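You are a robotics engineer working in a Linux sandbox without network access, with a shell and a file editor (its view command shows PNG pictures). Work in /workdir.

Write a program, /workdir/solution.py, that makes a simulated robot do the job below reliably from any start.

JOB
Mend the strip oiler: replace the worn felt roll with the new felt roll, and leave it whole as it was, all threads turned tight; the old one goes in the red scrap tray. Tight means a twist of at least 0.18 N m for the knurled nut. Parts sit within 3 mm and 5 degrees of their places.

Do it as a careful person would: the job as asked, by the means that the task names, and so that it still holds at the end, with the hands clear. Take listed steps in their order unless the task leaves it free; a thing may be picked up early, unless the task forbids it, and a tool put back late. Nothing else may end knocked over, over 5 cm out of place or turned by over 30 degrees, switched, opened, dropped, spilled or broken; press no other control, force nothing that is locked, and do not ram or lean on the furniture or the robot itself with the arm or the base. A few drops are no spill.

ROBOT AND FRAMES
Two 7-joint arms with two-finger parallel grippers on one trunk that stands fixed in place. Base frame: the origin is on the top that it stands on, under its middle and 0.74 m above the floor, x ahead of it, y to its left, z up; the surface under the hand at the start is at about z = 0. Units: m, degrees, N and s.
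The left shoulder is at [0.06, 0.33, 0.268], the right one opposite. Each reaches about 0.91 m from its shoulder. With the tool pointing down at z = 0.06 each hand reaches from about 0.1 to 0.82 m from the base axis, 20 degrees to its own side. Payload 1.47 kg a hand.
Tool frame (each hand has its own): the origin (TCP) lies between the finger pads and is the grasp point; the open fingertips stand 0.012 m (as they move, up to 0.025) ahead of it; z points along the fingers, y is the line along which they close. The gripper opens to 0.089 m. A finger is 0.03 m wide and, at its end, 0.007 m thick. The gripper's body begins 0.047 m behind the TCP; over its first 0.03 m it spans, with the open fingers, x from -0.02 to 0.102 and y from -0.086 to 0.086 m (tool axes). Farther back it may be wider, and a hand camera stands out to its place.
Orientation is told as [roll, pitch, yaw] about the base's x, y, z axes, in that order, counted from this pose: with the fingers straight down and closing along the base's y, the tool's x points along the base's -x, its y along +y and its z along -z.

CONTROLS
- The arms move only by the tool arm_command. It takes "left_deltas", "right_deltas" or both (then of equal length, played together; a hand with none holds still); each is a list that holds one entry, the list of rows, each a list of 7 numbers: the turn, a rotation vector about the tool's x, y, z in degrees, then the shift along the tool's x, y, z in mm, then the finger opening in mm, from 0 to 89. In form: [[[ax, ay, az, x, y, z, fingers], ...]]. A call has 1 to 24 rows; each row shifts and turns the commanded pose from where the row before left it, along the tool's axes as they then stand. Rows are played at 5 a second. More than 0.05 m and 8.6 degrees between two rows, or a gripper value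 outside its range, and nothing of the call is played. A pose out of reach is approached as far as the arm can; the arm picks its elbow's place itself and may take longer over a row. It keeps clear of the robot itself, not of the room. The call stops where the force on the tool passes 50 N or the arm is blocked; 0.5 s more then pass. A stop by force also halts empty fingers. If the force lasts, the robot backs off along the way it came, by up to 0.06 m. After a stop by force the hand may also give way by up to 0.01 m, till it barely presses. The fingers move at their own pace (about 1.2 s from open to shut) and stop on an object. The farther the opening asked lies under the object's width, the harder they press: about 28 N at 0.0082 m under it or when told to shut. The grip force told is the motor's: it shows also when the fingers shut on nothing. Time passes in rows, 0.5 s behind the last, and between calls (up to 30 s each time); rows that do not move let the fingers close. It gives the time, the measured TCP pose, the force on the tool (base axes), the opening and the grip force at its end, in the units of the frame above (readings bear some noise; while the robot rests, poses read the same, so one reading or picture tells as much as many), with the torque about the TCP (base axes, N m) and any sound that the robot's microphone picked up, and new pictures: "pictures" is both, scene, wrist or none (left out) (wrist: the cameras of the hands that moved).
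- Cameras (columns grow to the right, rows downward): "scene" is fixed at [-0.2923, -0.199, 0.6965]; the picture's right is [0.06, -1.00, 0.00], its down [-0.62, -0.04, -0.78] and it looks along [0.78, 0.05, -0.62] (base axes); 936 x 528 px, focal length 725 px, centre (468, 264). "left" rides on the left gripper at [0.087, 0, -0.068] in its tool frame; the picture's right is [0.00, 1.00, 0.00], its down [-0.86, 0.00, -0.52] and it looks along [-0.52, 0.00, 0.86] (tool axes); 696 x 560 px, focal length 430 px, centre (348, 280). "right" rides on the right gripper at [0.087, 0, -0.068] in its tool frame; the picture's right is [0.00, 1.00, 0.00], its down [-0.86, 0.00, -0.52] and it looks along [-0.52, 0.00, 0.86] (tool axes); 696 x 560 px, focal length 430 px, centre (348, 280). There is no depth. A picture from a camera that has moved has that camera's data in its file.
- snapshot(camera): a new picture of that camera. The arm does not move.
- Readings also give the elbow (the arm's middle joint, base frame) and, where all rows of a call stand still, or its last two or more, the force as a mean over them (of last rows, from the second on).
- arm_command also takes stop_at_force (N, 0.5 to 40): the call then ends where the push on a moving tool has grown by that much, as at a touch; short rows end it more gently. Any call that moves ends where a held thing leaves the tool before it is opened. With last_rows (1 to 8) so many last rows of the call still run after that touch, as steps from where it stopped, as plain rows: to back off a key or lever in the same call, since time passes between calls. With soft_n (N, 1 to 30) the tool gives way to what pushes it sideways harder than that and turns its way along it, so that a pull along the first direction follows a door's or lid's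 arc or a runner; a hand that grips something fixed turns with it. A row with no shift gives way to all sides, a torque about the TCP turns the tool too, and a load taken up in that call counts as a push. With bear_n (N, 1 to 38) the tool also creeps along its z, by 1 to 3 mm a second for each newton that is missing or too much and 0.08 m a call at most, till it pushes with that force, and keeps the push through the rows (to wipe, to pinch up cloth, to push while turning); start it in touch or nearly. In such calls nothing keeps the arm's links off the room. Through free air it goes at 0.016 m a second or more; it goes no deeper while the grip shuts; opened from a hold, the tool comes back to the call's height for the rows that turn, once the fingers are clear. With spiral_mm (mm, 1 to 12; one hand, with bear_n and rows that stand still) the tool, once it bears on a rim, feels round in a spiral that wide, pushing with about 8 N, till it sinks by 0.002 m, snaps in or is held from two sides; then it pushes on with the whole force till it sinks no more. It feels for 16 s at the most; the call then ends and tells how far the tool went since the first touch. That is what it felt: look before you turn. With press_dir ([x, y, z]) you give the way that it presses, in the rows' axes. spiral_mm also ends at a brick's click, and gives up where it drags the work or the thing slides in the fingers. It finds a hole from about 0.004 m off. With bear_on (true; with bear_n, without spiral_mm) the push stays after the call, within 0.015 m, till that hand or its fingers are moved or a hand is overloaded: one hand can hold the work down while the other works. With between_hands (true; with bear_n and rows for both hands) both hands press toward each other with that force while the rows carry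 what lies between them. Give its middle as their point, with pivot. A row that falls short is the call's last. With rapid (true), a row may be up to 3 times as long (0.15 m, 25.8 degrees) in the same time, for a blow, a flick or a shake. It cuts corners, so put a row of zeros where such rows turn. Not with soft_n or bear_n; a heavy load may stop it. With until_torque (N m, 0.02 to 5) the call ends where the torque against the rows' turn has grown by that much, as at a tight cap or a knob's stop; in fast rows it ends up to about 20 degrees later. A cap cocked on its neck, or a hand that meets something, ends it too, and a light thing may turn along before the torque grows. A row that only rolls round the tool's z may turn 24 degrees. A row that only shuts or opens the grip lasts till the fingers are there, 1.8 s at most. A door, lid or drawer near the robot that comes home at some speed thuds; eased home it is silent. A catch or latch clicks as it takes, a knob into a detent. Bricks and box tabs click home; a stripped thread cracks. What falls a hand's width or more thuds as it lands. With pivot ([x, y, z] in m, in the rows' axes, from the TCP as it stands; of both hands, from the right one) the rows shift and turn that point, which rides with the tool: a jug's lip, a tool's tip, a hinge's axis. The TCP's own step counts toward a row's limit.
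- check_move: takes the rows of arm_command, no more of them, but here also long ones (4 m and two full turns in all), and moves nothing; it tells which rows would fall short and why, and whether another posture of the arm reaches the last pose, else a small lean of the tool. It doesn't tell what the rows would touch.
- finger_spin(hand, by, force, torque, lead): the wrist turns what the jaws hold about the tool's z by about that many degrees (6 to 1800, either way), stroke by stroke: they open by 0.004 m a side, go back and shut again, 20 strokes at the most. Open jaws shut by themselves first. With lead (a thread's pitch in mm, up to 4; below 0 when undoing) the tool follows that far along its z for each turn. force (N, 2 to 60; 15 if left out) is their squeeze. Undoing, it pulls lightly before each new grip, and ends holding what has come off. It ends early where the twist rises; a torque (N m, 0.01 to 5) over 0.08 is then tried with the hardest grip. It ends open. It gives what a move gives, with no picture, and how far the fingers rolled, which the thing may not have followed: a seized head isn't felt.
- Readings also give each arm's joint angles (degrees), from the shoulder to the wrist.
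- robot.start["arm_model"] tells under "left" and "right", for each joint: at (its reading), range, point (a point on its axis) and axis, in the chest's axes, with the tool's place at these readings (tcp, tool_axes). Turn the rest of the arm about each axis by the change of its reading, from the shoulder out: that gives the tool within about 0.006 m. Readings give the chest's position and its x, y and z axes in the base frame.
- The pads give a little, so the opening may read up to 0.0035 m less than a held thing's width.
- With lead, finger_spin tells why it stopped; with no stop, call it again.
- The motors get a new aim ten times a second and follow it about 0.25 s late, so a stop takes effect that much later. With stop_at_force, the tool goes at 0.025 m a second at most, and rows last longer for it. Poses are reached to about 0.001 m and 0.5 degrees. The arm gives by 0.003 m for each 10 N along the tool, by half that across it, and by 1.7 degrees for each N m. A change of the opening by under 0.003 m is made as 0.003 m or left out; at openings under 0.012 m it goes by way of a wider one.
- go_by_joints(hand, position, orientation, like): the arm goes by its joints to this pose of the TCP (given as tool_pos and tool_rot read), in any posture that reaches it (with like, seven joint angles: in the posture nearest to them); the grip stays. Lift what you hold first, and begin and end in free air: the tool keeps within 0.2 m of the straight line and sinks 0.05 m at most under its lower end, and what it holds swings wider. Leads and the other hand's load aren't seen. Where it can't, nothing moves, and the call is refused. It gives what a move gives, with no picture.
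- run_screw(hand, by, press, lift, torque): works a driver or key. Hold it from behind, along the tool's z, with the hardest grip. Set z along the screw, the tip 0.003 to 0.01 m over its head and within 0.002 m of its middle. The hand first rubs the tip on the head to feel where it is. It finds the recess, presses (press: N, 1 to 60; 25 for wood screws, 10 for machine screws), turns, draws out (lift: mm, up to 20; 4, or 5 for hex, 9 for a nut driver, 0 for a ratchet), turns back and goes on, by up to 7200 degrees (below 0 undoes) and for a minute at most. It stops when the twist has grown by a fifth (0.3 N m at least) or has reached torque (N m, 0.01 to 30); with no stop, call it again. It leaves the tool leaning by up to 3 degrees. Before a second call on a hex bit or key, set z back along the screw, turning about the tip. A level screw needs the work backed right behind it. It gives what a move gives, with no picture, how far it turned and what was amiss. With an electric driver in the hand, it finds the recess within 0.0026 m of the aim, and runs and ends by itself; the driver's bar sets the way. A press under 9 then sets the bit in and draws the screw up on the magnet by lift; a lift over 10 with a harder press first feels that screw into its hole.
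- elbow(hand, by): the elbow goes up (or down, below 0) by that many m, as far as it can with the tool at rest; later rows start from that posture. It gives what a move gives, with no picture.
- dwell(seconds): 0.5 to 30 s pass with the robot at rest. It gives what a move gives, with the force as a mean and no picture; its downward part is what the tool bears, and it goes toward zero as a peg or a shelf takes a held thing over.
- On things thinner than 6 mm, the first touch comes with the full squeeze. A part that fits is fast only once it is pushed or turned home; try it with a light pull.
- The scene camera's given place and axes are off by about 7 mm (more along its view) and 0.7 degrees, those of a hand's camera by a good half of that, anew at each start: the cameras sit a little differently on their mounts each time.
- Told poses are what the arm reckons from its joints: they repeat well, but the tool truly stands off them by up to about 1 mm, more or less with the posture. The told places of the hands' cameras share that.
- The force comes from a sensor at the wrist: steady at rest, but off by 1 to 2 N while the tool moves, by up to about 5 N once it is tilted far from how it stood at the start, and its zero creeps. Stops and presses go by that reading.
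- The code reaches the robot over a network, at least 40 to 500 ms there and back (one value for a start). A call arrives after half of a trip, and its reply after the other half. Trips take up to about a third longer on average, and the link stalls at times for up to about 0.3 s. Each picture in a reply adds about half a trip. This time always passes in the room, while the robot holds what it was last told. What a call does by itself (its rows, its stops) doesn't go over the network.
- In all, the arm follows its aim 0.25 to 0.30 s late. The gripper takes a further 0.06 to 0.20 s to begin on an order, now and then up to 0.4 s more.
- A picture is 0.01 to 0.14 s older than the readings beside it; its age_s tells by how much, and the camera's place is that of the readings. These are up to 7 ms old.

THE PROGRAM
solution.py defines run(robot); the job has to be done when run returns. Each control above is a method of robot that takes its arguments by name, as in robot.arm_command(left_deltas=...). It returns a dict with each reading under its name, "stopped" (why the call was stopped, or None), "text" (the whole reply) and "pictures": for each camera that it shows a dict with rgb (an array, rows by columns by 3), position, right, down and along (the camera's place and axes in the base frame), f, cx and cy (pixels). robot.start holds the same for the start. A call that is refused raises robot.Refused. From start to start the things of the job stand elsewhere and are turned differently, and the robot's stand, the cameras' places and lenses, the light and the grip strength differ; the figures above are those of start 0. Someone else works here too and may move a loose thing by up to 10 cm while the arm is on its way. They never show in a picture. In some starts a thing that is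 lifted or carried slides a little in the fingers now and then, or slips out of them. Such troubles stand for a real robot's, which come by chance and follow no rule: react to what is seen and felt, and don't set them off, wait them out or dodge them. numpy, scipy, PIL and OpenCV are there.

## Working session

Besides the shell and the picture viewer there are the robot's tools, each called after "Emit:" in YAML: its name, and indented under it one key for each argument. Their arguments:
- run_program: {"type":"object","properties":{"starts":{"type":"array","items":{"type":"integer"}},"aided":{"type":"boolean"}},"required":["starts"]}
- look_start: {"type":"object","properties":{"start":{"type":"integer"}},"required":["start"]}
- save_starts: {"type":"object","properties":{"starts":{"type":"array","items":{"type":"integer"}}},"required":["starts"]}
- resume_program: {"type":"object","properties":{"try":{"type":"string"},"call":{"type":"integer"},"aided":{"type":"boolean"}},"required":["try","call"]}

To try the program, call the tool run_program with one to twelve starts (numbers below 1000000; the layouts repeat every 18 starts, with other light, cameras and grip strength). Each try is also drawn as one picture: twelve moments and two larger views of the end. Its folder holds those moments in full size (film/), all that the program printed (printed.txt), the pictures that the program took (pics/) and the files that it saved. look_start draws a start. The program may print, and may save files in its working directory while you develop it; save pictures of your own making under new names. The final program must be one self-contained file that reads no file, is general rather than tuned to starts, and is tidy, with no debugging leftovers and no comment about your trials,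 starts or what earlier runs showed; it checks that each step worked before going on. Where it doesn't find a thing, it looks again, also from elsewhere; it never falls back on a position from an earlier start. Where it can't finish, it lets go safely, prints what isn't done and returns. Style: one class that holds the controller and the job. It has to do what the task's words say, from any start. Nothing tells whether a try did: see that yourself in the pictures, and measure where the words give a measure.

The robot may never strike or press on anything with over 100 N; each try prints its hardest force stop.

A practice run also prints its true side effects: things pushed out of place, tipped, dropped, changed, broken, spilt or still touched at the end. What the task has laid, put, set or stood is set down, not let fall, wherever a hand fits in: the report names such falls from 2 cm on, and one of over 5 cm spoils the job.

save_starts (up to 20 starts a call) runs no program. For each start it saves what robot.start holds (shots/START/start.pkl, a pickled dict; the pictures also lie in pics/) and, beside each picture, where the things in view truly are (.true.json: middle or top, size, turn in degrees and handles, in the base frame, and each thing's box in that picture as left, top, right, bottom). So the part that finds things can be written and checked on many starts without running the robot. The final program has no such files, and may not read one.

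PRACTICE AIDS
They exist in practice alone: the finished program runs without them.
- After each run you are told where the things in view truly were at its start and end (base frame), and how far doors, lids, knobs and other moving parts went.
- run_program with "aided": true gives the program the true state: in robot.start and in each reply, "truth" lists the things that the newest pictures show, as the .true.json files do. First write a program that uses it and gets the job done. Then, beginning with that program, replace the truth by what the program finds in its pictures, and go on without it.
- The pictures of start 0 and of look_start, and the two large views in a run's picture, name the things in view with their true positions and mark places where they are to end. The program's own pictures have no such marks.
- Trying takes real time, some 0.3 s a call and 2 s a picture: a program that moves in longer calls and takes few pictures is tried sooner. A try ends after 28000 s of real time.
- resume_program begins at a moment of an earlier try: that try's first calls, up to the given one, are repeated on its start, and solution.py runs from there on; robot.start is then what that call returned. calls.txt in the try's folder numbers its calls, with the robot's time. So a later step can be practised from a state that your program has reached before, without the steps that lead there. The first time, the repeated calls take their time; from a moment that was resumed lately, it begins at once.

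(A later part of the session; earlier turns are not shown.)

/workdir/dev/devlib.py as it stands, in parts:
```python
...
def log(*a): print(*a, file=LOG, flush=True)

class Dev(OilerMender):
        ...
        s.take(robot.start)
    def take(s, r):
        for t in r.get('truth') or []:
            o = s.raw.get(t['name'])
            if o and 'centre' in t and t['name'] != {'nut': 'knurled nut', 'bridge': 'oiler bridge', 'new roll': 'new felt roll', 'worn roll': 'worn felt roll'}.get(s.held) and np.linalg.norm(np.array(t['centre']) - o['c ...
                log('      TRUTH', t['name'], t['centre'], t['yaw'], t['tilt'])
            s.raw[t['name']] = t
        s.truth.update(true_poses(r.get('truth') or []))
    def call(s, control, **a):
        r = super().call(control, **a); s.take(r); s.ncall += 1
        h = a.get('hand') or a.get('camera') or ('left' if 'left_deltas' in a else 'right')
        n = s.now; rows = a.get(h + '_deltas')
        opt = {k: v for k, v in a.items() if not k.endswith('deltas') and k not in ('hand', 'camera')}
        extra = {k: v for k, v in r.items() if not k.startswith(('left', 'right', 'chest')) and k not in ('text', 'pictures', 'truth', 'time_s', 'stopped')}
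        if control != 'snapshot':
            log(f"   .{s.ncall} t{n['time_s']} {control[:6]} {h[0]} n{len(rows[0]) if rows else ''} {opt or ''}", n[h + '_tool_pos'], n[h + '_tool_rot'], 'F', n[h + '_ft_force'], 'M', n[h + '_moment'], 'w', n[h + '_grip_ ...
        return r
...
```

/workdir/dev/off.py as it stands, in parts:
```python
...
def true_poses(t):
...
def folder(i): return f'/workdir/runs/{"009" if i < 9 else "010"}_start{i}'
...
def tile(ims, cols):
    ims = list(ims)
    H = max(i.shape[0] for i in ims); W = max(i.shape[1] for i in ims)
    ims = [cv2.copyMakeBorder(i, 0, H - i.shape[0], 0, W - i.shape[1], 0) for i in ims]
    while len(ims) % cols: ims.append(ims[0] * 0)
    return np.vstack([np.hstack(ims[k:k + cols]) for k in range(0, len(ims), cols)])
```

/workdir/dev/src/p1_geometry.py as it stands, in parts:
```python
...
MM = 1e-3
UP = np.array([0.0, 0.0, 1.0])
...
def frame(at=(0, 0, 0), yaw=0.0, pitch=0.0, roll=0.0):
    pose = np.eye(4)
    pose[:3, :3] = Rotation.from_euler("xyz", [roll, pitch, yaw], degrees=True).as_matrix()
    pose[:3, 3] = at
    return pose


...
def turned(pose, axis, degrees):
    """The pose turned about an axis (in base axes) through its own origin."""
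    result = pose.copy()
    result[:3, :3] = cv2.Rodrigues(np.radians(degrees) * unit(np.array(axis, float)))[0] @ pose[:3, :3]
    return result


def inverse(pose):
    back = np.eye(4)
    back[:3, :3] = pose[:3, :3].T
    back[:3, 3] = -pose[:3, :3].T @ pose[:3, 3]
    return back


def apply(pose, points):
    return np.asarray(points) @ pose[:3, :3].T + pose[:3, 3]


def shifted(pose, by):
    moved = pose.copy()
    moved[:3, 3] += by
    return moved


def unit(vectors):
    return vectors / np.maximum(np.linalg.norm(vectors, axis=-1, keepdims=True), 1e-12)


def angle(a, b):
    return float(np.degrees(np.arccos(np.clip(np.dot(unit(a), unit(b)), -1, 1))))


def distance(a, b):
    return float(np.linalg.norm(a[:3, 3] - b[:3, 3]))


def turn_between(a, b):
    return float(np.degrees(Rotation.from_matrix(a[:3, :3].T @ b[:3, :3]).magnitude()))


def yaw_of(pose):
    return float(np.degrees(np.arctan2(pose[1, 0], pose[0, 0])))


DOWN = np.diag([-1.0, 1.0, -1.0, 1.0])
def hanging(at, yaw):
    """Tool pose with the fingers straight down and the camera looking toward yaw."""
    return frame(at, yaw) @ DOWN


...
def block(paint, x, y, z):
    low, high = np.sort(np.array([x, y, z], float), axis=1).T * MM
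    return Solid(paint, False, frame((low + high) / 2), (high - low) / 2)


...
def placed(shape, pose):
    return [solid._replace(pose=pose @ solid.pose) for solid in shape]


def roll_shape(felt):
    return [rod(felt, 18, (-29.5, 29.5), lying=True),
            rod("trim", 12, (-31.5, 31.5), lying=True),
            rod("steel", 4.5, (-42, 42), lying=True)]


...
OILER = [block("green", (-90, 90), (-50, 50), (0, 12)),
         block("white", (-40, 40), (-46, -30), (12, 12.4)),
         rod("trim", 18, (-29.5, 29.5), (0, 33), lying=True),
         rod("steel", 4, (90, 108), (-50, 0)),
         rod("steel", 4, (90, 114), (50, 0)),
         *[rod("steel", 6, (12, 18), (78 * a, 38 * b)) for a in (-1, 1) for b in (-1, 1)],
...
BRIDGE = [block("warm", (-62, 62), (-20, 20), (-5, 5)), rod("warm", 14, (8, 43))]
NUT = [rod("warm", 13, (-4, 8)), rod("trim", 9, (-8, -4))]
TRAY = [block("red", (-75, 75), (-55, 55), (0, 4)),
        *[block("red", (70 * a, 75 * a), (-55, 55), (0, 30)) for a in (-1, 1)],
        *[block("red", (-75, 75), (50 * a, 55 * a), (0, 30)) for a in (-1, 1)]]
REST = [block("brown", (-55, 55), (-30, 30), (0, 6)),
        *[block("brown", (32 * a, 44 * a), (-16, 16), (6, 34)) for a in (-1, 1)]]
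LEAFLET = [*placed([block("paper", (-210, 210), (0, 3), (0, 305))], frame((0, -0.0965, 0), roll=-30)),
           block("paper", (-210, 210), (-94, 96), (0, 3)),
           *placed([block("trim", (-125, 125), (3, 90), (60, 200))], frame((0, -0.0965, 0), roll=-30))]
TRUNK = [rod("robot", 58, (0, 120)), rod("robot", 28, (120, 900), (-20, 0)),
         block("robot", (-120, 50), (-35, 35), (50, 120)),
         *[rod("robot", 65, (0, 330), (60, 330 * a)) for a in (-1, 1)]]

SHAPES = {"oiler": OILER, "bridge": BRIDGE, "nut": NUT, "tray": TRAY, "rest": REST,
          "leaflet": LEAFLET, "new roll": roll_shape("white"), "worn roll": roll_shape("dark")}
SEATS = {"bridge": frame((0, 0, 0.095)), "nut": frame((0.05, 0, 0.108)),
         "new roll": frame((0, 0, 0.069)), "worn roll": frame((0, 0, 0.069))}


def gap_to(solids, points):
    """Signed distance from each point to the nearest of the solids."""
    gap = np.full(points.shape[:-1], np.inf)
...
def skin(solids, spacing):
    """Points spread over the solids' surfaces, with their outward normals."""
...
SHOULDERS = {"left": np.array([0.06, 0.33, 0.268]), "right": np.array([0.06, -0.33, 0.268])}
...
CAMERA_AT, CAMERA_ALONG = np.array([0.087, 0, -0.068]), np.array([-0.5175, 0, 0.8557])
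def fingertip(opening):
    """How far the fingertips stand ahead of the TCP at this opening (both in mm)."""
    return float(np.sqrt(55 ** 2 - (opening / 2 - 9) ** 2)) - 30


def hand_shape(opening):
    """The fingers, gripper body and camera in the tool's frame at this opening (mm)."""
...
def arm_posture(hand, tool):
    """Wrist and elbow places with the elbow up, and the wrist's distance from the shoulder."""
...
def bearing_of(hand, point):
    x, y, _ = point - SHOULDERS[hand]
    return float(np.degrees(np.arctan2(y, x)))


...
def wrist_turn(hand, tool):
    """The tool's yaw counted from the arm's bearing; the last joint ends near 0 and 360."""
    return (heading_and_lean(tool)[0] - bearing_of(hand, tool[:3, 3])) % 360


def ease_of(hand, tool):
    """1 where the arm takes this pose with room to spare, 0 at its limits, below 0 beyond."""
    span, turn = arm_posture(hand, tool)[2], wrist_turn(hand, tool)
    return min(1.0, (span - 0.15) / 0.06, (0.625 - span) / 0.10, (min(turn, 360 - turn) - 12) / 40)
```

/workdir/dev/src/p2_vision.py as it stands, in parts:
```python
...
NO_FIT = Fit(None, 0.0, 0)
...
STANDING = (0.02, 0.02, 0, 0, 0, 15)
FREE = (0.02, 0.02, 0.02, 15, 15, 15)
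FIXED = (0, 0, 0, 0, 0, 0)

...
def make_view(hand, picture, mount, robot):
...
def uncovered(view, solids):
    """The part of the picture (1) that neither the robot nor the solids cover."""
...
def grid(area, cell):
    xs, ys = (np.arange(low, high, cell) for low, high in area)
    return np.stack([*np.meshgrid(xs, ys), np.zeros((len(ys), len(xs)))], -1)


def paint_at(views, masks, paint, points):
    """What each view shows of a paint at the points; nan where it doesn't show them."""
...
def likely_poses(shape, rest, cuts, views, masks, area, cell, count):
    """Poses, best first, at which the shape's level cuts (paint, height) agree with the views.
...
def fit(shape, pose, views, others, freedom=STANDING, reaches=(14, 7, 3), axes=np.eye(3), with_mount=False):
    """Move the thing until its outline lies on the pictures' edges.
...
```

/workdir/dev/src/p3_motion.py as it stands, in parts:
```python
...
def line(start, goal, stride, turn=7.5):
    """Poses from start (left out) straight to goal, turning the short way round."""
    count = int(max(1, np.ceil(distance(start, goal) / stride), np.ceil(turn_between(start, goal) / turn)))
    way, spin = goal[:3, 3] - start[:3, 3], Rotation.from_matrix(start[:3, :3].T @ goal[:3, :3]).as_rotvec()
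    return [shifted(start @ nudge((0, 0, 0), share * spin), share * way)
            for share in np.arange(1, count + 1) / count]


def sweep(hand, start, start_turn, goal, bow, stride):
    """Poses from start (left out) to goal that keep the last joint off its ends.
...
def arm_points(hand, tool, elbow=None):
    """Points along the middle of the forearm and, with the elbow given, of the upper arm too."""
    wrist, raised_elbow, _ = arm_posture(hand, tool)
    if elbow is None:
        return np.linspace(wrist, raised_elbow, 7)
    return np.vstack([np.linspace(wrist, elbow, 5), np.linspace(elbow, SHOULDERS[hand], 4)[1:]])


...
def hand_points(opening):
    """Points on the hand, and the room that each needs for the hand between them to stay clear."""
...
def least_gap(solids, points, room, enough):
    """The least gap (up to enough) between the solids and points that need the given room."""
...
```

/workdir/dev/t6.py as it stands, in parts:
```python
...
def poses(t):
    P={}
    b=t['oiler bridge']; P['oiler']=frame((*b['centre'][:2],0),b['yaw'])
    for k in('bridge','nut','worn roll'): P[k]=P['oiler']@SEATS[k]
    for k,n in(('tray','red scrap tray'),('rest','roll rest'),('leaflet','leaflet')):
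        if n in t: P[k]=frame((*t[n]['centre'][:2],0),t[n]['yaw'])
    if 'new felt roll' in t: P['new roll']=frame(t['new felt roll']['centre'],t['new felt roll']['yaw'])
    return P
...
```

```bash
cd /workdir/dev; cat > src/p3b_parts.py <<'E'


# ---------------------------------------------------------------------------------------------
# How things lie and how parts are gripped
# ---------------------------------------------------------------------------------------------

# A way to lie on the bench: the pose, and the level cuts (paint, height) that show it.
Lie = namedtuple("Lie", "pose cuts")
LIES = {
    "leaflet": [Lie(frame(), [("paper", z) for z in (0.002, 0.03, 0.1, 0.2)])],
    "whole oiler": [Lie(frame(), [("warm", 0.098), ("warm", 0.125), ("green", 0.01)])],
    "tray": [Lie(frame(), [("red", 0.003), ("red", 0.02)])],
    "rest": [Lie(frame(), [("brown", 0.004)])],
    "new roll": [Lie(frame((0, 0, 0.018)), [("white", 0.022)])],
    "worn roll": [Lie(frame((0, 0, 0.018)), [("dark", 0.022)])],
    "bridge": [Lie(frame((0, 0, 0.005)), [("warm", 0.008), ("warm", 0.03)])],
    "nut": [Lie(frame((0, 0, 0.008)), [("warm", 0.012)])],
}

# Each part is gripped across a cylinder. In mm: its width, the places along its axis, how far
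# the fingertips reach past that place, and the openings; the first of each is preferred.
Grip = namedtuple("Grip", "axis width places depths openings")
ROLL_GRIP = Grip(0, 36, (0, 8, -8), (10, 7, 4), (52, 44))
GRIPS = {"nut": Grip(2, 26, (2,), (6,), (38,)),
         "bridge": Grip(2, 28, (25,), (14,), (46, 38)),
         "new roll": ROLL_GRIP, "worn roll": ROLL_GRIP}
Grasp = namedtuple("Grasp", "cost tool opening")


def grasps(name, pose):
    """Ways to take the part as it lies, cheapest first."""
    grip = GRIPS[name]
    axis = pose[:3, grip.axis]
    if abs(axis[2]) > 0.7:
        closings = [(0.3 * abs(np.sin(np.radians(spin))), turned(pose, axis, spin)[:3, 1])
                    for spin in range(0, 360, 15)]
        pitches = (0,)
    else:
        level = unit(np.cross(UP, axis))
        closings = [(abs(lean) / 100, side * turned(frame(), axis, lean)[:3, :3] @ level)
                    for side in (-1, 1) for lean in (0, 8, -8, 16, -16, 25, -25)]
        pitches = (0, 10, -10, 20, -20)
    found = []
    for (cost, closing), pitch in product(closings, pitches):
        along = unit(np.cross(closing, np.cross(closing, UP)))
        tool = np.eye(4)
        tool[:3, :3] = np.column_stack([np.cross(closing, along), closing, along])
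        tool = turned(tool, closing, pitch)
        for place, depth, opening in product(grip.places, grip.depths, grip.openings):
            at = pose[:3, 3] + (place * axis - (fingertip(grip.width) - depth) * tool[:3, 2]) * MM
            strain = (abs(pitch) / 80 + abs(place - grip.places[0]) / 70 + (grip.depths[0] - depth) / 25
                      + (grip.openings[0] - opening) / 60)
            found.append(Grasp(cost + strain, shifted(tool, at), opening))
    return sorted(found, key=lambda grasp: grasp.cost)


def squared_up(name, in_tool):
    """A part's pose in the tool, with a round part spun about its axis to hang straight."""
    if name == "bridge":
        return in_tool
    index = GRIPS[name].axis
    axis, straight = in_tool[:3, index], DOWN[:3, index]
    if name != "nut" and axis @ straight < 0:
        axis = -axis
    return shifted(turned(DOWN, np.cross(straight, axis), angle(straight, axis)), in_tool[:3, 3])


def backed(tool, length):
    return tool @ frame((0, 0, -length))
E
python - <<'E'
s=open('/workdir/dev/src/p1_geometry.py').read()
s=s.replace('''SHAPES = {"oiler": OILER, "bridge": BRIDGE, "nut": NUT, "tray": TRAY, "rest": REST,
          "leaflet": LEAFLET, "new roll": roll_shape("white"), "worn roll": roll_shape("dark")}
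SEATS = {"bridge": frame((0, 0, 0.095)), "nut": frame((0.05, 0, 0.108)),
         "new roll": frame((0, 0, 0.069)), "worn roll": frame((0, 0, 0.069))}
''','''SEATS = {"bridge": frame((0, 0, 0.095)), "nut": frame((0.05, 0, 0.108)),
         "new roll": frame((0, 0, 0.069)), "worn roll": frame((0, 0, 0.069))}
SHAPES = {"oiler": OILER, "bridge": BRIDGE, "nut": NUT, "tray": TRAY, "rest": REST,
          "leaflet": LEAFLET, "new roll": roll_shape("white"), "worn roll": roll_shape("dark"),
          "whole oiler": OILER + placed(BRIDGE, SEATS["bridge"]) + placed(NUT, SEATS["nut"])}
''')
open('/workdir/dev/src/p1_geometry.py','w').write(s)
E
cat > src/p4_ctrl.py <<'E'


# ---------------------------------------------------------------------------------------------
# The controller and the job
# ---------------------------------------------------------------------------------------------

HANDS = ("right", "left")
OTHER = {"left": "right", "right": "left"}
OUTWARD = {"left": 1, "right": -1}
WIDE_OPEN = 89
HIGH = 0.41
HOVER = 0.045
WORK_AREA = ((0.0, 0.85), (-0.65, 0.6))
STATIONS = ((0.27, 0.2, 0), (0.42, 0.22, -90), (0.5, 0.1, -175))
SPARE_STATIONS = ((0.3, 0.3, 60), (0.52, 0.28, -40), (0.33, 0.08, -130))
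TOUCH = 4.0             # N
PITCH = 1.25            # mm a turn, of the stud's thread
TIGHT = 0.3             # N m


class OilerMender:
    """Sees, moves and does the job; steps that go wrong raise RuntimeError and are tried anew."""

    def __init__(self, robot):
        self.robot = robot
        self.now = dict(robot.start)
        self.opening = dict.fromkeys(HANDS, WIDE_OPEN)
        self.mount = dict.fromkeys(HANDS, np.eye(4))
        self.oiler_for = {}     # the oiler's pose as each calibrated hand reckons it
        self.where = {}         # poses of the things that are in no hand
        self.seated = set()     # parts that sit in the oiler
        self.hand = None        # the working hand
        self.held = None        # name of the part in that hand
        self.in_tool = None     # its pose in the tool's frame
        self.wide_views = []

    # ---- readings and plain moves -----------------------------------------------------------

    def call(self, control, **arguments):
        reply = getattr(self.robot, control)(**arguments)
        self.now.update(reply)
        return reply

    def tool(self, hand):
        roll, pitch, yaw = self.now[f"{hand}_tool_rot"]
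        return frame(self.now[f"{hand}_tool_pos"], yaw, pitch, roll) @ DOWN

    def width(self, hand):
        return self.now[f"{hand}_grip_width"] / MM

    def turn_now(self, hand):
        """The wrist's turn, on the same side of the last joint's gap as the joint itself."""
        turn = wrist_turn(hand, self.tool(hand))
        by_joint = 180 + OUTWARD[hand] * self.now[f"{hand}_joint angles"][6]
        return turn + 360 * round((by_joint - turn) / 360)

    def rows(self, hand, poses):
        steps = [inverse(last) @ pose for last, pose in zip([self.tool(hand), *poses], poses)]
        return [[*np.degrees(Rotation.from_matrix(step[:3, :3]).as_rotvec()).tolist(),
                 *(step[:3, 3] / MM).tolist(), float(self.opening[hand])] for step in steps]

    def play(self, hand, poses, **options):
        """Take the tool through the poses; gives why it was stopped, or None."""
        rows = self.rows(hand, poses)
        for first in range(0, len(rows), 24):
            reply = self.call("arm_command", **{f"{hand}_deltas": [rows[first:first + 24]]}, **options)
            self.check_hold()
            if reply["stopped"]:
                return reply["stopped"]
        return None

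    def check_hold(self):
        if self.held and self.width(self.hand) < GRIPS[self.held].width - 6:
            name, self.held = self.held, None
            self.where[name] = self.tool(self.hand) @ self.in_tool
            raise RuntimeError(f"the {name} slipped out of the fingers")

    def follow(self, hand, poses, **options):
        """Like play, but the last pose has to be reached."""
        stopped = self.play(hand, poses, **options)
        if distance(self.tool(hand), poses[-1]) > 0.006 or turn_between(self.tool(hand), poses[-1]) > 3:
            raise RuntimeError(f"the {hand} hand fell short ({stopped or 'out of reach'})")

    def slide(self, hand, goal, stride=0.03, **options):
        self.follow(hand, line(self.tool(hand), goal, stride), **options)

    def settle(self, goal):
        """Take out what is left of the working hand's way to goal."""
        for _ in range(4):
            tool = self.tool(self.hand)
            if distance(tool, goal) < 0.00035 and turn_between(tool, goal) < 0.3:
                break
            self.slide(self.hand, goal)

    def feel_toward(self, goal, stride=0.002):
        """Move gently toward goal; tells whether a touch ended the move."""
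        return bool(self.play(self.hand, line(self.tool(self.hand), goal, stride), stop_at_force=TOUCH))

    def fingers(self, hand, opening):
        self.opening[hand] = opening
        self.call("arm_command", **{f"{hand}_deltas": [[[0, 0, 0, 0, 0, 0, float(opening)]]]})

    # ---- keeping clear ----------------------------------------------------------------------

    def things(self, but=()):
        return [solid for name, pose in self.where.items() if name not in but
                for solid in placed(SHAPES[name], pose)]

    def arm_solids(self, hand):
        tool, cube = self.tool(hand), block("robot", (-55, 55), (-55, 55), (-55, 55))
        links = arm_points(hand, tool, np.array(self.now[f"{hand}_elbow"]))
        return placed(hand_shape(self.width(hand)), tool) + [cube._replace(pose=frame(at)) for at in links]

    def clearance(self, hand, poses, opening, solids, load=(), enough=0.03):
        """The least gap to the solids that the hand, its forearm and a load in the tool keep."""
        points, room = hand_points(round(opening))
        if load:
            carried = skin(load, 0.008)[0]
            points, room = np.vstack([points, carried]), np.concatenate([room, np.zeros(len(carried))])
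        points = np.vstack([apply(pose, points) for pose in poses])
        room = np.tile(room, len(poses))
        forearm = np.vstack([arm_points(hand, pose) for pose in poses])
        return min(float(points[:, 2].min()) + 0.004,
                   least_gap(solids + TRUNK, points, room, enough),
                   least_gap(solids + TRUNK[:3], forearm, np.full(len(forearm), 0.055), enough))

    def route(self, hand, goal, other_arm=True):
        """The lowest clear way to goal, as legs: up, across and down."""
        start, solids = self.tool(hand), self.things() + (self.arm_solids(OTHER[hand]) if other_arm else [])
        load = placed(SHAPES[self.held], self.in_tool) if self.held and hand == self.hand else ()

        def gap(poses):
            return self.clearance(hand, poses, self.width(hand), solids, load)

        needs = (min(0.015, gap([start]) - 0.003), 0.015, min(0.015, gap([goal]) - 0.003))
        least_ease = min(0.0, ease_of(hand, start) - 0.1, ease_of(hand, goal) - 0.1)
        floor = max(start[2, 3], goal[2, 3], 0.1)
        for height in [floor, *(z for z in (0.13, 0.16, 0.19, 0.23, 0.28, 0.34, HIGH) if z > floor + 0.01)]:
            over_start, over_goal = (shifted(pose, (height - pose[2, 3]) * UP) for pose in (start, goal))
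            for bow in (0, 1):
                legs = [line(start, over_start, 0.03) if height > start[2, 3] + 0.002 else [],
                        sweep(hand, over_start, self.turn_now(hand), over_goal, bow, 0.03),
                        line(over_goal, goal, 0.03) if height > goal[2, 3] + 0.002 else []]
                if all(ease_of(hand, pose) > least_ease for leg in legs for pose in leg) and all(
                        gap(leg) >= need for leg, need in zip(legs, needs) if leg):
                    return [leg for leg in legs if leg]
        return None

    def in_reach(self, hand, poses):
        """Ask the robot whether the arm can follow these poses."""
        some = poses[::-max(1, int(np.ceil(len(poses) / 24)))][::-1]
        return "fall short" not in self.call("check_move", **{f"{hand}_deltas": [self.rows(hand, some)]})["text"]

    def travel(self, hand, goal, onward=()):
        """Go to goal if a clear way leads there and the arm can go on from it; tells whether it did."""
        def usable_route():
            legs = self.route(hand, goal)
            return legs if legs and self.in_reach(hand, [*sum(legs, []), *onward]) else None

        legs = usable_route()
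        if not legs and self.route(hand, goal, other_arm=False) and self.stand_aside(OTHER[hand], far=True):
            legs = usable_route()
        for leg in legs or ():
            self.follow(hand, leg)
            if self.now[f"{hand}_elbow"][2] < arm_posture(hand, self.tool(hand))[1][2] - 0.025:
                self.call("elbow", hand=hand, by=0.3)
                self.check_hold()
        return bool(legs)

    def stand_aside(self, hand, far=False):
        """Raise an idle hand and draw it back to its own side; tells whether it moved."""
        bearing = OUTWARD[hand] * (75 if far else 25)
        at = SHOULDERS[hand] * [1, 1, 0] + apply(frame(yaw=bearing), [0.3, 0, HIGH])
        now = self.tool(hand)[:3, 3]
        if np.linalg.norm(now - at) < 0.02 or (now[2] > HIGH - 0.02 and OUTWARD[hand] * bearing_of(hand, now) > 70):
            return False
        legs = self.route(hand, hanging(at, bearing + float(np.clip(self.turn_now(hand), 60, 300))))
        for leg in legs or ():
            self.follow(hand, leg)
        return bool(legs)

    def work_with(self, hand):
        self.stand_aside(OTHER[hand])
        self.hand = hand
        if hand not in self.oiler_for:
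            self.calibrate()
        self.reckon_from(self.oiler_for[hand])

    def reckon_from(self, oiler):
        self.where.update({name: oiler @ SEATS[name] for name in self.seated}, oiler=oiler)

    # ---- looking ----------------------------------------------------------------------------

    def look(self, hand):
        picture = self.call("snapshot", camera=hand)["pictures"][hand]
        self.check_hold()
        fingers = placed(hand_shape(self.width(hand))[6:], self.tool(hand))
        return make_view(hand, picture, self.mount[hand], fingers + self.arm_solids(OTHER[hand]) + TRUNK)

    def look_around(self, target, turns, span, stagger=0.0):
        """Views of target from about span away at about these turns of the working wrist."""
        hand, views, solids = self.hand, [], self.things()
        if self.opening[hand] != WIDE_OPEN and not self.held:
            self.fingers(hand, WIDE_OPEN)
        for turn in sorted(turns, reverse=self.turn_now(hand) > np.mean(turns)):
            stagger = -stagger
            for farther, aside in product((0, 0.04, 0.08, 0.13, 0.2), (0, 20, -20, 40, -40)):
                tool = hanging((0, 0, 0), bearing_of(hand, target) + turn + aside)
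                tool[:3, 3] = target - apply(tool, CAMERA_AT + (span + farther) * CAMERA_ALONG + [0, stagger, 0])
                if (ease_of(hand, tool) > 0.15 and self.clearance(hand, [tool], WIDE_OPEN, solids) > 0.025
                        and self.travel(hand, tool)):
                    views.append(self.look(hand))
                    break
        return views

    def survey(self, stations):
        """Wide views of the bench from high up; stations are (x, y, yaw) as for the left hand."""
        for hand in HANDS:
            self.slide(hand, shifted(self.tool(hand), max(HIGH - self.tool(hand)[2, 3], 0) * UP))
        views = []
        for hand in HANDS:
            self.stand_aside(OTHER[hand])
            self.fingers(hand, WIDE_OPEN)
            for x, y, yaw in stations:
                if self.travel(hand, hanging((x, OUTWARD[hand] * y, HIGH), OUTWARD[hand] * yaw)):
                    views.append(self.look(hand))
        return views

    def search(self, name, views, area=WORK_AREA, least=0.45):
        """The pose at which the thing fits the views best, or None."""
        shape, others = SHAPES[name], self.things(but=[name])
        masks = [uncovered(view, others) for view in views]
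        cell = float(np.clip(max(solid.half.max() for solid in shape) / 15, 0.003, 0.01))
        best, best_merit = None, 0.0
        for lie in LIES[name] if views else ():
            for score, pose in likely_poses(shape, lie.pose, lie.cuts, views, masks, area, cell, 4):
                result = fit(shape, pose, views, others, reaches=(30, 14, 7))
                merit = score * result.support * result.count / (result.count + 60)
                if result.support > least and merit > best_merit:
                    best, best_merit = result.pose, merit
        return best

    def discover(self, name, least):
        """Find a thing in the wide views, taking more of them if need be."""
        pose = self.search(name, self.wide_views, least=least)
        if pose is None and len(self.wide_views) <= 2 * len(STATIONS):
            self.wide_views += self.survey(SPARE_STATIONS)
            if self.hand:
                self.work_with(self.hand)
            pose = self.search(name, self.wide_views, least=least)
        return pose

    def calibrate(self):
        """Fit the working hand's camera mount and the oiler's exact pose to views from all sides."""
        hand, oiler, first = self.hand, self.where["oiler"], not self.oiler_for
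        shape = OILER + [solid for name in self.seated - {"worn roll"} for solid in placed(SHAPES[name], SEATS[name])]
        others = self.things(but=["oiler", *self.seated])
        views = [view for view in self.wide_views if view.hand == hand and first]
        for turns in ((50, 135, 225, 310), (90, 180, 270)):
            views += self.look_around(apply(oiler, [0, 0, 0.08]), turns, 0.22, stagger=0.035)
            # The oiler is nearly the same from both ends, so the first hand tries both ways round.
            fits = [fit(shape, oiler @ frame(yaw=yaw), views, others, STANDING if first else SHIFTING,
                        (30, 16, 8, 4, 3), with_mount=True) for yaw in ((0, 180) if first else (0,)) if views]
            result, mount = max(fits, key=lambda pair: pair[0].support, default=(NO_FIT, None))
            if result.support > 0.65 and result.count > 300:
                self.oiler_for[hand] = result.pose
                self.remount(hand, mount)
                return
        raise RuntimeError(f"the {hand} hand's camera cannot make out the oiler")

    def remount(self, hand, mount):
        self.mount[hand] = mount
        self.wide_views = [view._replace(pose=view.told @ mount) if view.hand == hand else view
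                           for view in self.wide_views]

    def find_things(self):
        self.wide_views = self.survey(STATIONS)
        leaflet = self.discover("leaflet", 0.25)
        if leaflet is not None:
            self.where["leaflet"] = leaflet
        oiler = self.discover("whole oiler", 0.3)
        if oiler is None:
            raise RuntimeError("the oiler is not to be seen")
        self.seated = {"nut", "bridge", "worn roll"}
        self.reckon_from(oiler)
        self.work_with(self.hands_for(apply(oiler, [0, 0, 0.08]))[0])
        far_views = [view for view in self.wide_views if view.hand != self.hand]
        if far_views:
            self.remount(OTHER[self.hand], fit(SHAPES["whole oiler"], self.where["oiler"], far_views, [], FIXED,
                                               (16, 8, 4, 3), with_mount=True)[1])
        if leaflet is not None:
            result = fit(LEAFLET, leaflet, self.wide_views, self.things(but=["leaflet"]), reaches=(14, 7, 5))
            self.where["leaflet"] = leaflet if result.pose is None else result.pose
        for name in ("tray", "rest", "new roll"):
            pose = self.discover(name, 0.45)
            if pose is not None:
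                self.where[name] = pose
            elif name != "rest":
                raise RuntimeError(f"the {name} is not to be seen")

    @staticmethod
    def hands_for(point):
        """Both hands, the one that reaches the point better first."""
        return sorted(HANDS, key=lambda hand: 0.5 * np.linalg.norm(point - SHOULDERS[hand])
                      - ease_of(hand, hanging(point, bearing_of(hand, point) + 180)))

    def locate(self, name):
        """Look closely for a loose thing where it was last known to be, then everywhere."""
        for stations in (STATIONS, SPARE_STATIONS, None):
            at = self.where[name][:3, 3] * [1, 1, 0] + 0.02 * UP
            views = self.look_around(at, (90, 180, 270), 0.26)
            pose = self.search(name, views, [(centre - 0.18, centre + 0.18) for centre in at[:2]])
            if pose is not None:
                freedom = FREE if name.endswith("roll") else STANDING
                result = fit(SHAPES[name], pose, views, self.things(but=[name]), freedom)
                if result.support > 0.5:
                    self.where[name] = result.pose
                    return
            if stations:
                pose = self.search(name, self.survey(stations))
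                self.where[name] = self.where[name] if pose is None else pose
                self.work_with(self.hand)
        raise RuntimeError(f"the {name} is not to be seen")
E
sed -i 's/^FIXED = (0, 0, 0, 0, 0, 0)/SHIFTING = (0.02, 0.02, 0, 0, 0, 0)\nFIXED = (0, 0, 0, 0, 0, 0)/' src/p2_vision.py
cat > src/p5_job.py <<'E'

    # ---- taking and putting -----------------------------------------------------------------

    def places_for(self, name, purpose):
        """Poses at which the part may end, the preferred ones first."""
        if purpose == "seat":
            seat = self.where["oiler"] @ SEATS[name]
            return [seat] if name == "bridge" else [seat, seat @ frame(yaw=180)]
        if purpose == "tray":
            return [self.where["tray"] @ frame((0, 0, 0.022), yaw) for yaw in range(0, 360, 30)]
        return self.parking_places(name)

    def parking_places(self, name):
        """Poses on bare bench near the oiler, well away from everything else."""
        oiler = self.where["oiler"]
        cells = grid([(centre - 0.3, centre + 0.3) for centre in oiler[:2, 3]], 0.02)
        masks = [uncovered(view, self.things(but=["new roll"])) for view in self.wide_views]
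        bare = paint_at(self.wide_views, masks, "bench", cells).mean(0).filled(0).astype(np.float32)
        room = np.minimum(*(gap_to(self.things(but=[name]) + TRUNK, cells + z * UP) for z in (0.01, 0.08)))
        size = 0.065 if name == "bridge" else 0.015
        fit_for_use = (cv2.blur(bare, (5, 5)) > 0.6) & (room > size + 0.03)
        spots, room = cells[fit_for_use], room[fit_for_use] - size
        ease = np.array([ease_of(self.hand, hanging(spot + 0.03 * UP, bearing_of(self.hand, spot) + 180))
                         for spot in spots])
        cost = np.linalg.norm(spots - oiler[:3, 3], axis=1) - 2 * np.minimum(room, 0.075) - 0.3 * ease
        return [frame(spot, yaw_of(oiler) + yaw) @ LIES[name][0].pose
                for spot in spots[np.argsort(cost)[:6]] for yaw in (0, 180, 90, 270)]

    def lane_merit(self, hand, tool, opening, solids, load=()):
        """How well the hand fits at this pose and on its way in: up to 1.3, or None if it doesn't."""
        lane = [backed(tool, length) for length in np.linspace(0, HOVER, 4)]
        ease = min(ease_of(hand, pose) for pose in lane[::3])
        if ease < 0:
            return None
        gap = self.clearance(hand, lane, opening, solids, enough=0.008)
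        if load and gap > 0:
            gap = min(gap, self.clearance(hand, lane[1:], opening, solids, load, enough=0.008))
        return gap / 0.008 + 0.3 * ease if gap > 0 else None

    def putting_poses(self, hand, name, in_tool, places):
        """(merit, place) for each place at which the hand can put the part, best first."""
        solids, opening = self.things(but=[name]), GRIPS[name].openings[-1]
        merits = [self.lane_merit(hand, place @ inverse(in_tool), opening, solids) for place in places]
        return sorted(((merit - 0.001 * rank, place) for rank, (merit, place) in enumerate(zip(merits, places))
                       if merit is not None), key=lambda pair: -pair[0])

    def taking_poses(self, hand, name, purpose):
        """(merit, grasp) for the best ways to take the part that also let the hand put it."""
        pose, solids, found = self.where[name], self.things(but=[name]), []
        places = self.places_for(name, purpose) if purpose == "seat" else None
        for grasp in grasps(name, pose):
            if len(found) >= 6 and found[5][0] > 1.3 - grasp.cost:
                break
            in_tool = inverse(grasp.tool) @ pose
            load = () if name in self.seated else placed(SHAPES[name], in_tool)
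            merit = self.lane_merit(hand, grasp.tool, grasp.opening, solids, load)
            if merit is not None and places:
                puts = self.putting_poses(hand, name, squared_up(name, in_tool), places)
                merit = min(merit, puts[0][0] + 0.3) if puts else None
            if merit is not None:
                found = sorted([*found, (merit - grasp.cost, grasp)], key=lambda pair: -pair[0])
        return found[:12]

    def reach_round(self, name, purpose):
        """Bring the open fingers round the part."""
        if name not in self.seated:
            self.choose_hand(name, purpose)
            self.locate(name)
        self.choose_hand(name, purpose)
        hand, pose = self.hand, self.where[name]
        for _, grasp in self.taking_poses(hand, name, purpose):
            self.fingers(hand, grasp.opening)
            if self.travel(hand, backed(grasp.tool, HOVER), [grasp.tool]):
                break
        else:
            raise RuntimeError(f"the {hand} hand cannot get at the {name}")
        in_tool = inverse(grasp.tool) @ pose
        if name not in self.seated:
            result = fit(SHAPES[name], pose, [self.look(hand)], self.things(but=[name]), reaches=(12, 6, 4))
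            if result.support < 0.5 or distance(result.pose, pose) > 0.004:
                raise RuntimeError(f"the {name} has moved")
        self.settle(backed(grasp.tool, HOVER))
        if self.feel_toward(grasp.tool, 0.004):
            raise RuntimeError(f"the fingers met something on their way to the {name}")
        self.settle(grasp.tool)

    def choose_hand(self, name, purpose):
        merits = {hand: max([merit for merit, _ in self.taking_poses(hand, name, purpose)], default=-9)
                  for hand in HANDS}
        merits[self.hand] += 0.25
        self.work_with(max(HANDS, key=merits.get))

    def grip(self, name):
        self.fingers(self.hand, 0)
        if abs(self.width(self.hand) - GRIPS[name].width + 1) > 4:
            self.fingers(self.hand, GRIPS[name].openings[-1])
            raise RuntimeError(f"the fingers missed the {name}")
        self.held, self.in_tool = name, squared_up(name, inverse(self.tool(self.hand)) @ self.where.pop(name))
        self.seated.discard(name)

    def take(self, name, purpose):
        self.reach_round(name, purpose)
        if name == "nut" and name in self.seated:
            self.unscrew()
        self.grip(name)
        self.slide(self.hand, backed(self.tool(self.hand), HOVER), 0.008)

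    def see_in_hand(self):
        """Measure how the part lies between the fingers."""
        tool = self.tool(self.hand)
        result = fit(SHAPES[self.held], tool @ self.in_tool, [self.look(self.hand)], self.things(),
                     (0.01, 0.001, 0.01, 1, 10, 5), (30, 14, 7, 4), tool[:3, :3])
        if result.support > 0.5:
            self.in_tool = squared_up(self.held, inverse(tool) @ result.pose)

    def put(self, purpose):
        hand, name = self.hand, self.held
        for _, place in self.putting_poses(hand, name, self.in_tool, self.places_for(name, purpose)):
            goal = place @ inverse(self.in_tool)
            if self.travel(hand, shifted(goal, HOVER * UP), [goal]):
                break
        else:
            raise RuntimeError(f"the {hand} hand cannot put the {name} down")
        self.see_in_hand()
        goal = place @ inverse(self.in_tool)
        self.settle(shifted(goal, (0.03 if purpose == "seat" else 0.012) * UP))
        touched = self.feel_toward(shifted(goal, -0.006 * UP), 0.0015)
        height = self.tool(hand)[2, 3] - goal[2, 3]
        print(name, purpose, touched, height)
        if name == "nut" and purpose == "seat":
            self.screw_on()
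        elif not touched or height > 0.002:
            raise RuntimeError(f"the {name} did not come to rest in its place")
        self.let_go(place, purpose == "seat")

    def let_go(self, place, seated):
        name, self.held = self.held, None
        self.where[name] = place
        if seated:
            self.seated.add(name)
        self.fingers(self.hand, GRIPS[name].openings[-1])
        self.slide(self.hand, backed(self.tool(self.hand), HOVER), 0.01)

    # ---- the nut ----------------------------------------------------------------------------

    def unscrew(self):
        for _ in range(5):
            reply = self.call("finger_spin", hand=self.hand, by=-1800, lead=-PITCH, force=30, torque=0.8)
            if "come off" in (reply["stopped"] or ""):
                self.where["nut"] = self.tool(self.hand) @ inverse(grasps("nut", frame())[0].tool)
                return
        raise RuntimeError("the nut does not come off")

    def screw_on(self):
        for _ in range(4):
            reply = self.call("finger_spin", hand=self.hand, by=1800, lead=PITCH, force=30, torque=TIGHT)
            print(reply["text"][:1500])
            if "twist" in (reply["stopped"] or ""):
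                return

    # ---- the job ----------------------------------------------------------------------------

    def move(self, name, purpose):
        self.take(name, purpose)
        self.put(purpose)

    def mend(self):
        self.find_things()
        for name, purpose in (("nut", "bench"), ("bridge", "bench"), ("worn roll", "tray"),
                              ("new roll", "seat"), ("bridge", "seat"), ("nut", "seat")):
            self.move(name, purpose)
        self.stand_aside(self.hand)
E
cat > devrun.py <<'E'

def run(robot):
    m = Dev(robot)
    try:
        m.mend()
    finally:
        pickle.dump({k: v for k, v in m.__dict__.items() if k not in ('robot', 'now', 'wide_views')}, open('state.pkl', 'wb'))
E
cat > build.sh <<'E'
cd /workdir/dev
cat src/p1_geometry.py src/p2_vision.py src/p3_motion.py src/p3b_parts.py src/p4_ctrl.py src/p5_job.py > core.py
cat core.py devlib.py ${1:-devrun.py} > ../solution.py
python -m py_compile ../solution.py
E
sh build.sh
cat > t11.py <<'E'
# offline grasp planning on true layouts
exec(open('core.py').read()); import pickle,time,sys,glob
exec(open('off.py').read().split('\n',2)[2])
class R: pass
for i in map(int,sys.argv[1:]):
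    r=R(); r.start=pickle.load(open(f'/workdir/shots/{i}/start.pkl','rb'))
    m=OilerMender(r); T=true_poses(pickle.load(open(sorted(glob.glob(folder(i)+'/view*.pkl'))[-1],'rb'))['truth'])
    m.where=dict(T); m.seated={'nut','bridge','worn roll'}
    print('start',i,m.hands_for(apply(T['oiler'],[0,0,.08]))[0],end=': ')
    for name,purpose in (('nut','bench'),('bridge','bench'),('worn roll','tray'),('new roll','seat')):
        t0=time.time(); o=[]
        for h in HANDS:
            F=m.taking_poses(h,name,purpose)
            o.append(f'{h[0]}{F[0][0]:.2f}'+(f'(c{F[0][1].cost:.2f} g{m.clearance(h,[F[0][1].tool],F[0][1].opening,m.things(but=[name]))*1e3:.0f})' if name=='new roll' else '') if F else h[0]+'--')
        print(name,*o,f'{time.time()-t0:.1f}s',end=' | ')
        m.seated.discard(name); m.where.pop(name)
    print()
E
export OMP_NUM_THREADS=1; (python t11.py 0 1 2 3 4 5 6 7 8 > o1.txt &  python t11.py 9 10 11 12 13 14 15 16 17 > o2.txt; wait); cat o1.txt o2.txt
```

```text
start 0 right: nut r0.90 l0.90 0.3s | bridge r1.30 l1.30 0.1s | worn roll r1.30 l1.30 0.1s | new roll r1.18(c0.12 g11) l1.30(c0.00 g14) 2.1s | 
start 1 left: nut r0.90 l0.90 0.3s | bridge r1.25 l1.30 0.1s | worn roll r1.28 l1.30 0.1s | new roll r0.01(c0.57 g2) l0.01(c0.57 g2) 10.3s | 
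start 2 left: nut r0.90 l0.90 0.3s | bridge r1.24 l1.30 0.1s | worn roll r1.28 l1.30 0.2s | new roll r0.97(c0.28 g8) l1.03(c0.11 g7) 4.2s | 
start 3 right: nut r0.90 l0.90 0.2s | bridge r1.30 l1.21 0.1s | worn roll r1.30 l1.24 0.2s | new roll r0.46(c0.66 g7) l0.45(c0.77 g8) 14.5s | 
start 4 right: nut r0.90 l0.85 0.3s | bridge r1.30 l1.30 0.1s | worn roll r1.28 l1.30 0.2s | new roll r1.30(c0.00 g14) l1.22(c0.08 g9) 1.1s | 
start 5 right: nut r0.90 l0.75 0.3s | bridge r1.30 l1.29 0.1s | worn roll r1.30 l1.30 0.1s | new roll r1.30(c0.00 g14) l1.30(c0.00 g14) 0.4s | 
start 6 right: nut r0.90 l0.90 0.3s | bridge r1.30 l1.30 0.1s | worn roll r1.30 l1.30 0.1s | new roll r0.96(c0.25 g9) l1.22(c0.08 g9) 2.7s | 
start 7 right: nut r0.90 l0.78 0.2s | bridge r1.30 l1.30 0.1s | worn roll r1.30 l1.30 0.1s | new roll r0.98(c0.32 g9) l1.01(c0.28 g8) 9.1s | 
start 8 right: nut r0.90 l0.75 0.3s | bridge r1.30 l1.29 0.1s | worn roll r1.30 l1.30 0.1s | new roll r1.30(c0.00 g13) l1.30(c0.00 g13) 0.2s | 
start 9 left: nut r0.90 l0.90 0.3s | bridge r1.30 l1.30 0.1s | worn roll r1.30 l1.30 0.1s | new roll r0.89(c0.39 g8) l0.87(c0.43 g9) 12.9s | 
start 10 right: nut r0.90 l0.90 0.3s | bridge r1.30 l1.30 0.1s | worn roll r1.30 l1.30 0.1s | new roll r1.10(c0.08 g9) l1.30(c0.00 g14) 1.2s | 
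start 11 right: nut r0.90 l0.87 0.2s | bridge r1.30 l1.30 0.1s | worn roll r1.30 l1.30 0.1s | new roll r1.22(c0.00 g14) l1.30(c0.00 g14) 0.6s | 
start 12 right: nut r0.90 l0.90 0.3s | bridge r1.30 l1.30 0.1s | worn roll r1.30 l1.30 0.1s | new roll r0.91(c0.21 g7) l0.74(c0.21 g7) 9.6s | 
start 13 right: nut r0.90 l0.90 0.3s | bridge r1.30 l1.30 0.1s | worn roll r1.30 l1.30 0.1s | new roll r1.30(c0.00 g14) l1.22(c0.08 g9) 0.4s | 
start 14 right: nut r0.90 l0.90 0.3s | bridge r1.30 l1.30 0.1s | worn roll r1.30 l1.30 0.1s | new roll r1.11(c0.08 g9) l1.30(c0.00 g14) 1.3s | 
start 15 left: nut r0.90 l0.90 0.3s | bridge r1.19 l1.30 0.1s | worn roll r1.22 l1.30 0.2s | new roll r-- l-0.37(c0.61 g2) 9.4s | 
start 16 right: nut r0.90 l0.84 0.3s | bridge r1.30 l1.30 0.1s | worn roll r1.30 l1.30 0.1s | new roll r1.07(c0.20 g8) l1.07(c0.20 g8) 3.8s | 
start 17 right: nut r0.90 l0.70 0.3s | bridge r1.30 l1.24 0.1s | worn roll r1.30 l1.28 0.1s | new roll r0.73(c0.57 g8) l0.72(c0.57 g8) 14.6s | 
```

Emit:
run_program:
  starts: [0]
  aided: true

```text
start 0: the program crashed; ended at 68 s after 41 calls; force stops 0; side effects: none; picture: runs/012_start0/film.png
truly, at the start (base frame, m): new felt roll middle [0.257, 0.056, 0.018], turned -131.0 degrees; oiler bridge middle [0.284, -0.087, 0.114], turned -45.0 degrees; knurled nut middle [0.32, -0.122, 0.108], turned -45.0 degrees; worn felt roll middle [0.284, -0.087, 0.069], turned -45.0 degrees; scrap top [0.513, -0.261, 0.004], turned -50.0 degrees; leaflet middle [0.454, 0.081, 0.133], turned -45.0 degrees; red scrap tray middle [0.513, -0.261, 0.015], turned -50.0 degrees; roll rest middle [0.115, 0.055, 0.017], turned -45.0 degrees
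truly, at the end (base frame, m): new felt roll middle [0.257, 0.056, 0.018], turned -131.0 degrees; oiler bridge middle [0.284, -0.087, 0.114], turned -45.0 degrees; knurled nut middle [0.32, -0.122, 0.108], turned -45.0 degrees; worn felt roll middle [0.284, -0.087, 0.069], turned -45.0 degrees; scrap top [0.513, -0.261, 0.004], turned -50.0 degrees; roll rest middle [0.115, 0.055, 0.017], turned -45.0 degrees; leaflet middle [0.454, 0.081, 0.133], turned -45.0 degrees; red scrap tray middle [0.513, -0.261, 0.015], turned -50.0 degrees
Traceback (most recent call last):
  File "solution.py", line 1224, in run
    m.mend()
    ~~~~~~^^
  File "solution.py", line 1175, in mend
    self.move(name, purpose)
    ~~~~~~~~~^^^^^^^^^^^^^^^
  File "solution.py", line 1168, in move
    self.take(name, purpose)
    ~~~~~~~~~^^^^^^^^^^^^^^^
TypeError: Dev.take() takes 2 positional arguments but 3 were given
```

```bash
cd /workdir/dev; sed -i 's/s\.take(/s.note_truth(/g; s/def take(s, r)/def note_truth(s, r)/' devlib.py; python - <<'E'
s=open('devlib.py').read()
s=s.replace("if control != 'snapshot':","if control == 'check_move':\n            if 'fall short' in r['text']: log('   check', r['text'][:200])\n        elif control != 'snapshot':")
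s+='''
_fit = fit
def fit(shape, pose, views, others, *a, **k):
    r = _fit(shape, pose, views, others, *a, **k)
    f = r[0] if k.get('with_mount') else r
    name = next((n for n, x in SHAPES.items() if x is shape), 'assembly')
    if f.pose is not None:
        log(f'      fit {name} v{len(views)} sup {f.support:.2f} n{f.count} at', (f.pose[:3, 3] * 1e3).round(1), f'yaw {yaw_of(f.pose):.1f} moved', ((f.pose[:3, 3] - pose[:3, 3]) * 1e3).round(1), np.degrees(Rotation.from_matrix(f.pose[:3, :3] @ pose[:3, :3].T).as_rotvec()).round(1))
    else:
        log(f'      fit {name} none')
    return r
def _wrap(name):
    f = getattr(OilerMender, name)
    def g(s, *a, **k):
        log('>>', name, *[x for x in a if isinstance(x, (str, int, float))])
        try: return f(s, *a, **k)
        except RuntimeError as e:
            if not hasattr(e, 'seen'): log('!!', e); e.seen = 1
            raise
    setattr(Dev, name, g)
for _n in ('take', 'put', 'locate', 'calibrate', 'grip', 'let_go', 'unscrew', 'screw_on', 'survey', 'see_in_hand', 'recover', 'check_work'):
    if hasattr(OilerMender, _n): _wrap(_n)
'''
open('devlib.py','w').write(s)
E
sh build.sh; grep -v "^   \." ../runs/012_start0/log.txt | head
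```

```text
(no output)
```

Emit:
run_program:
  starts: [0]
  aided: true

```text
start 0: the program crashed; ended at 282 s after 59 calls; force stops 0; side effects: so nut is still touched; picture: runs/013_start0/film.png
truly, at the start (base frame, m): new felt roll middle [0.257, 0.056, 0.018], turned -131.0 degrees; oiler bridge middle [0.284, -0.087, 0.114], turned -45.0 degrees; knurled nut middle [0.32, -0.122, 0.108], turned -45.0 degrees; worn felt roll middle [0.284, -0.087, 0.069], turned -45.0 degrees; scrap top [0.513, -0.261, 0.004], turned -50.0 degrees; leaflet middle [0.454, 0.081, 0.133], turned -45.0 degrees; red scrap tray middle [0.513, -0.261, 0.015], turned -50.0 degrees; roll rest middle [0.115, 0.055, 0.017], turned -45.0 degrees
truly, at the end (base frame, m): new felt roll middle [0.257, 0.056, 0.018], turned -131.0 degrees; oiler bridge middle [0.284, -0.087, 0.114], turned -45.0 degrees; knurled nut middle [0.319, -0.123, 0.166], turned 55.0 degrees; worn felt roll middle [0.284, -0.087, 0.069], turned -45.0 degrees; scrap top [0.513, -0.261, 0.004], turned -50.0 degrees; leaflet middle [0.454, 0.081, 0.133], turned -45.0 degrees; red scrap tray middle [0.513, -0.261, 0.015], turned -50.0 degrees; roll rest middle [0.115, 0.055, 0.017], turned -45.0 degrees
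Traceback (most recent call last):
  File "solution.py", line 1248, in run
    m.mend()
    ~~~~~~^^
  File "solution.py", line 1175, in mend
    self.move(name, purpose)
    ~~~~~~~~~^^^^^^^^^^^^^^^
  File "solution.py", line 1169, in move
    self.put(purpose)
    ~~~~~~~~^^^^^^^^^
  File "solution.py", line 1237, in g
    try: return f(s, *a, **k)
                ~^^^^^^^^^^^^
  File "solution.py", line 1127, in put
    raise RuntimeError(f"the {hand} hand cannot put the {name} down")
RuntimeError: the right hand cannot put the nut down
```

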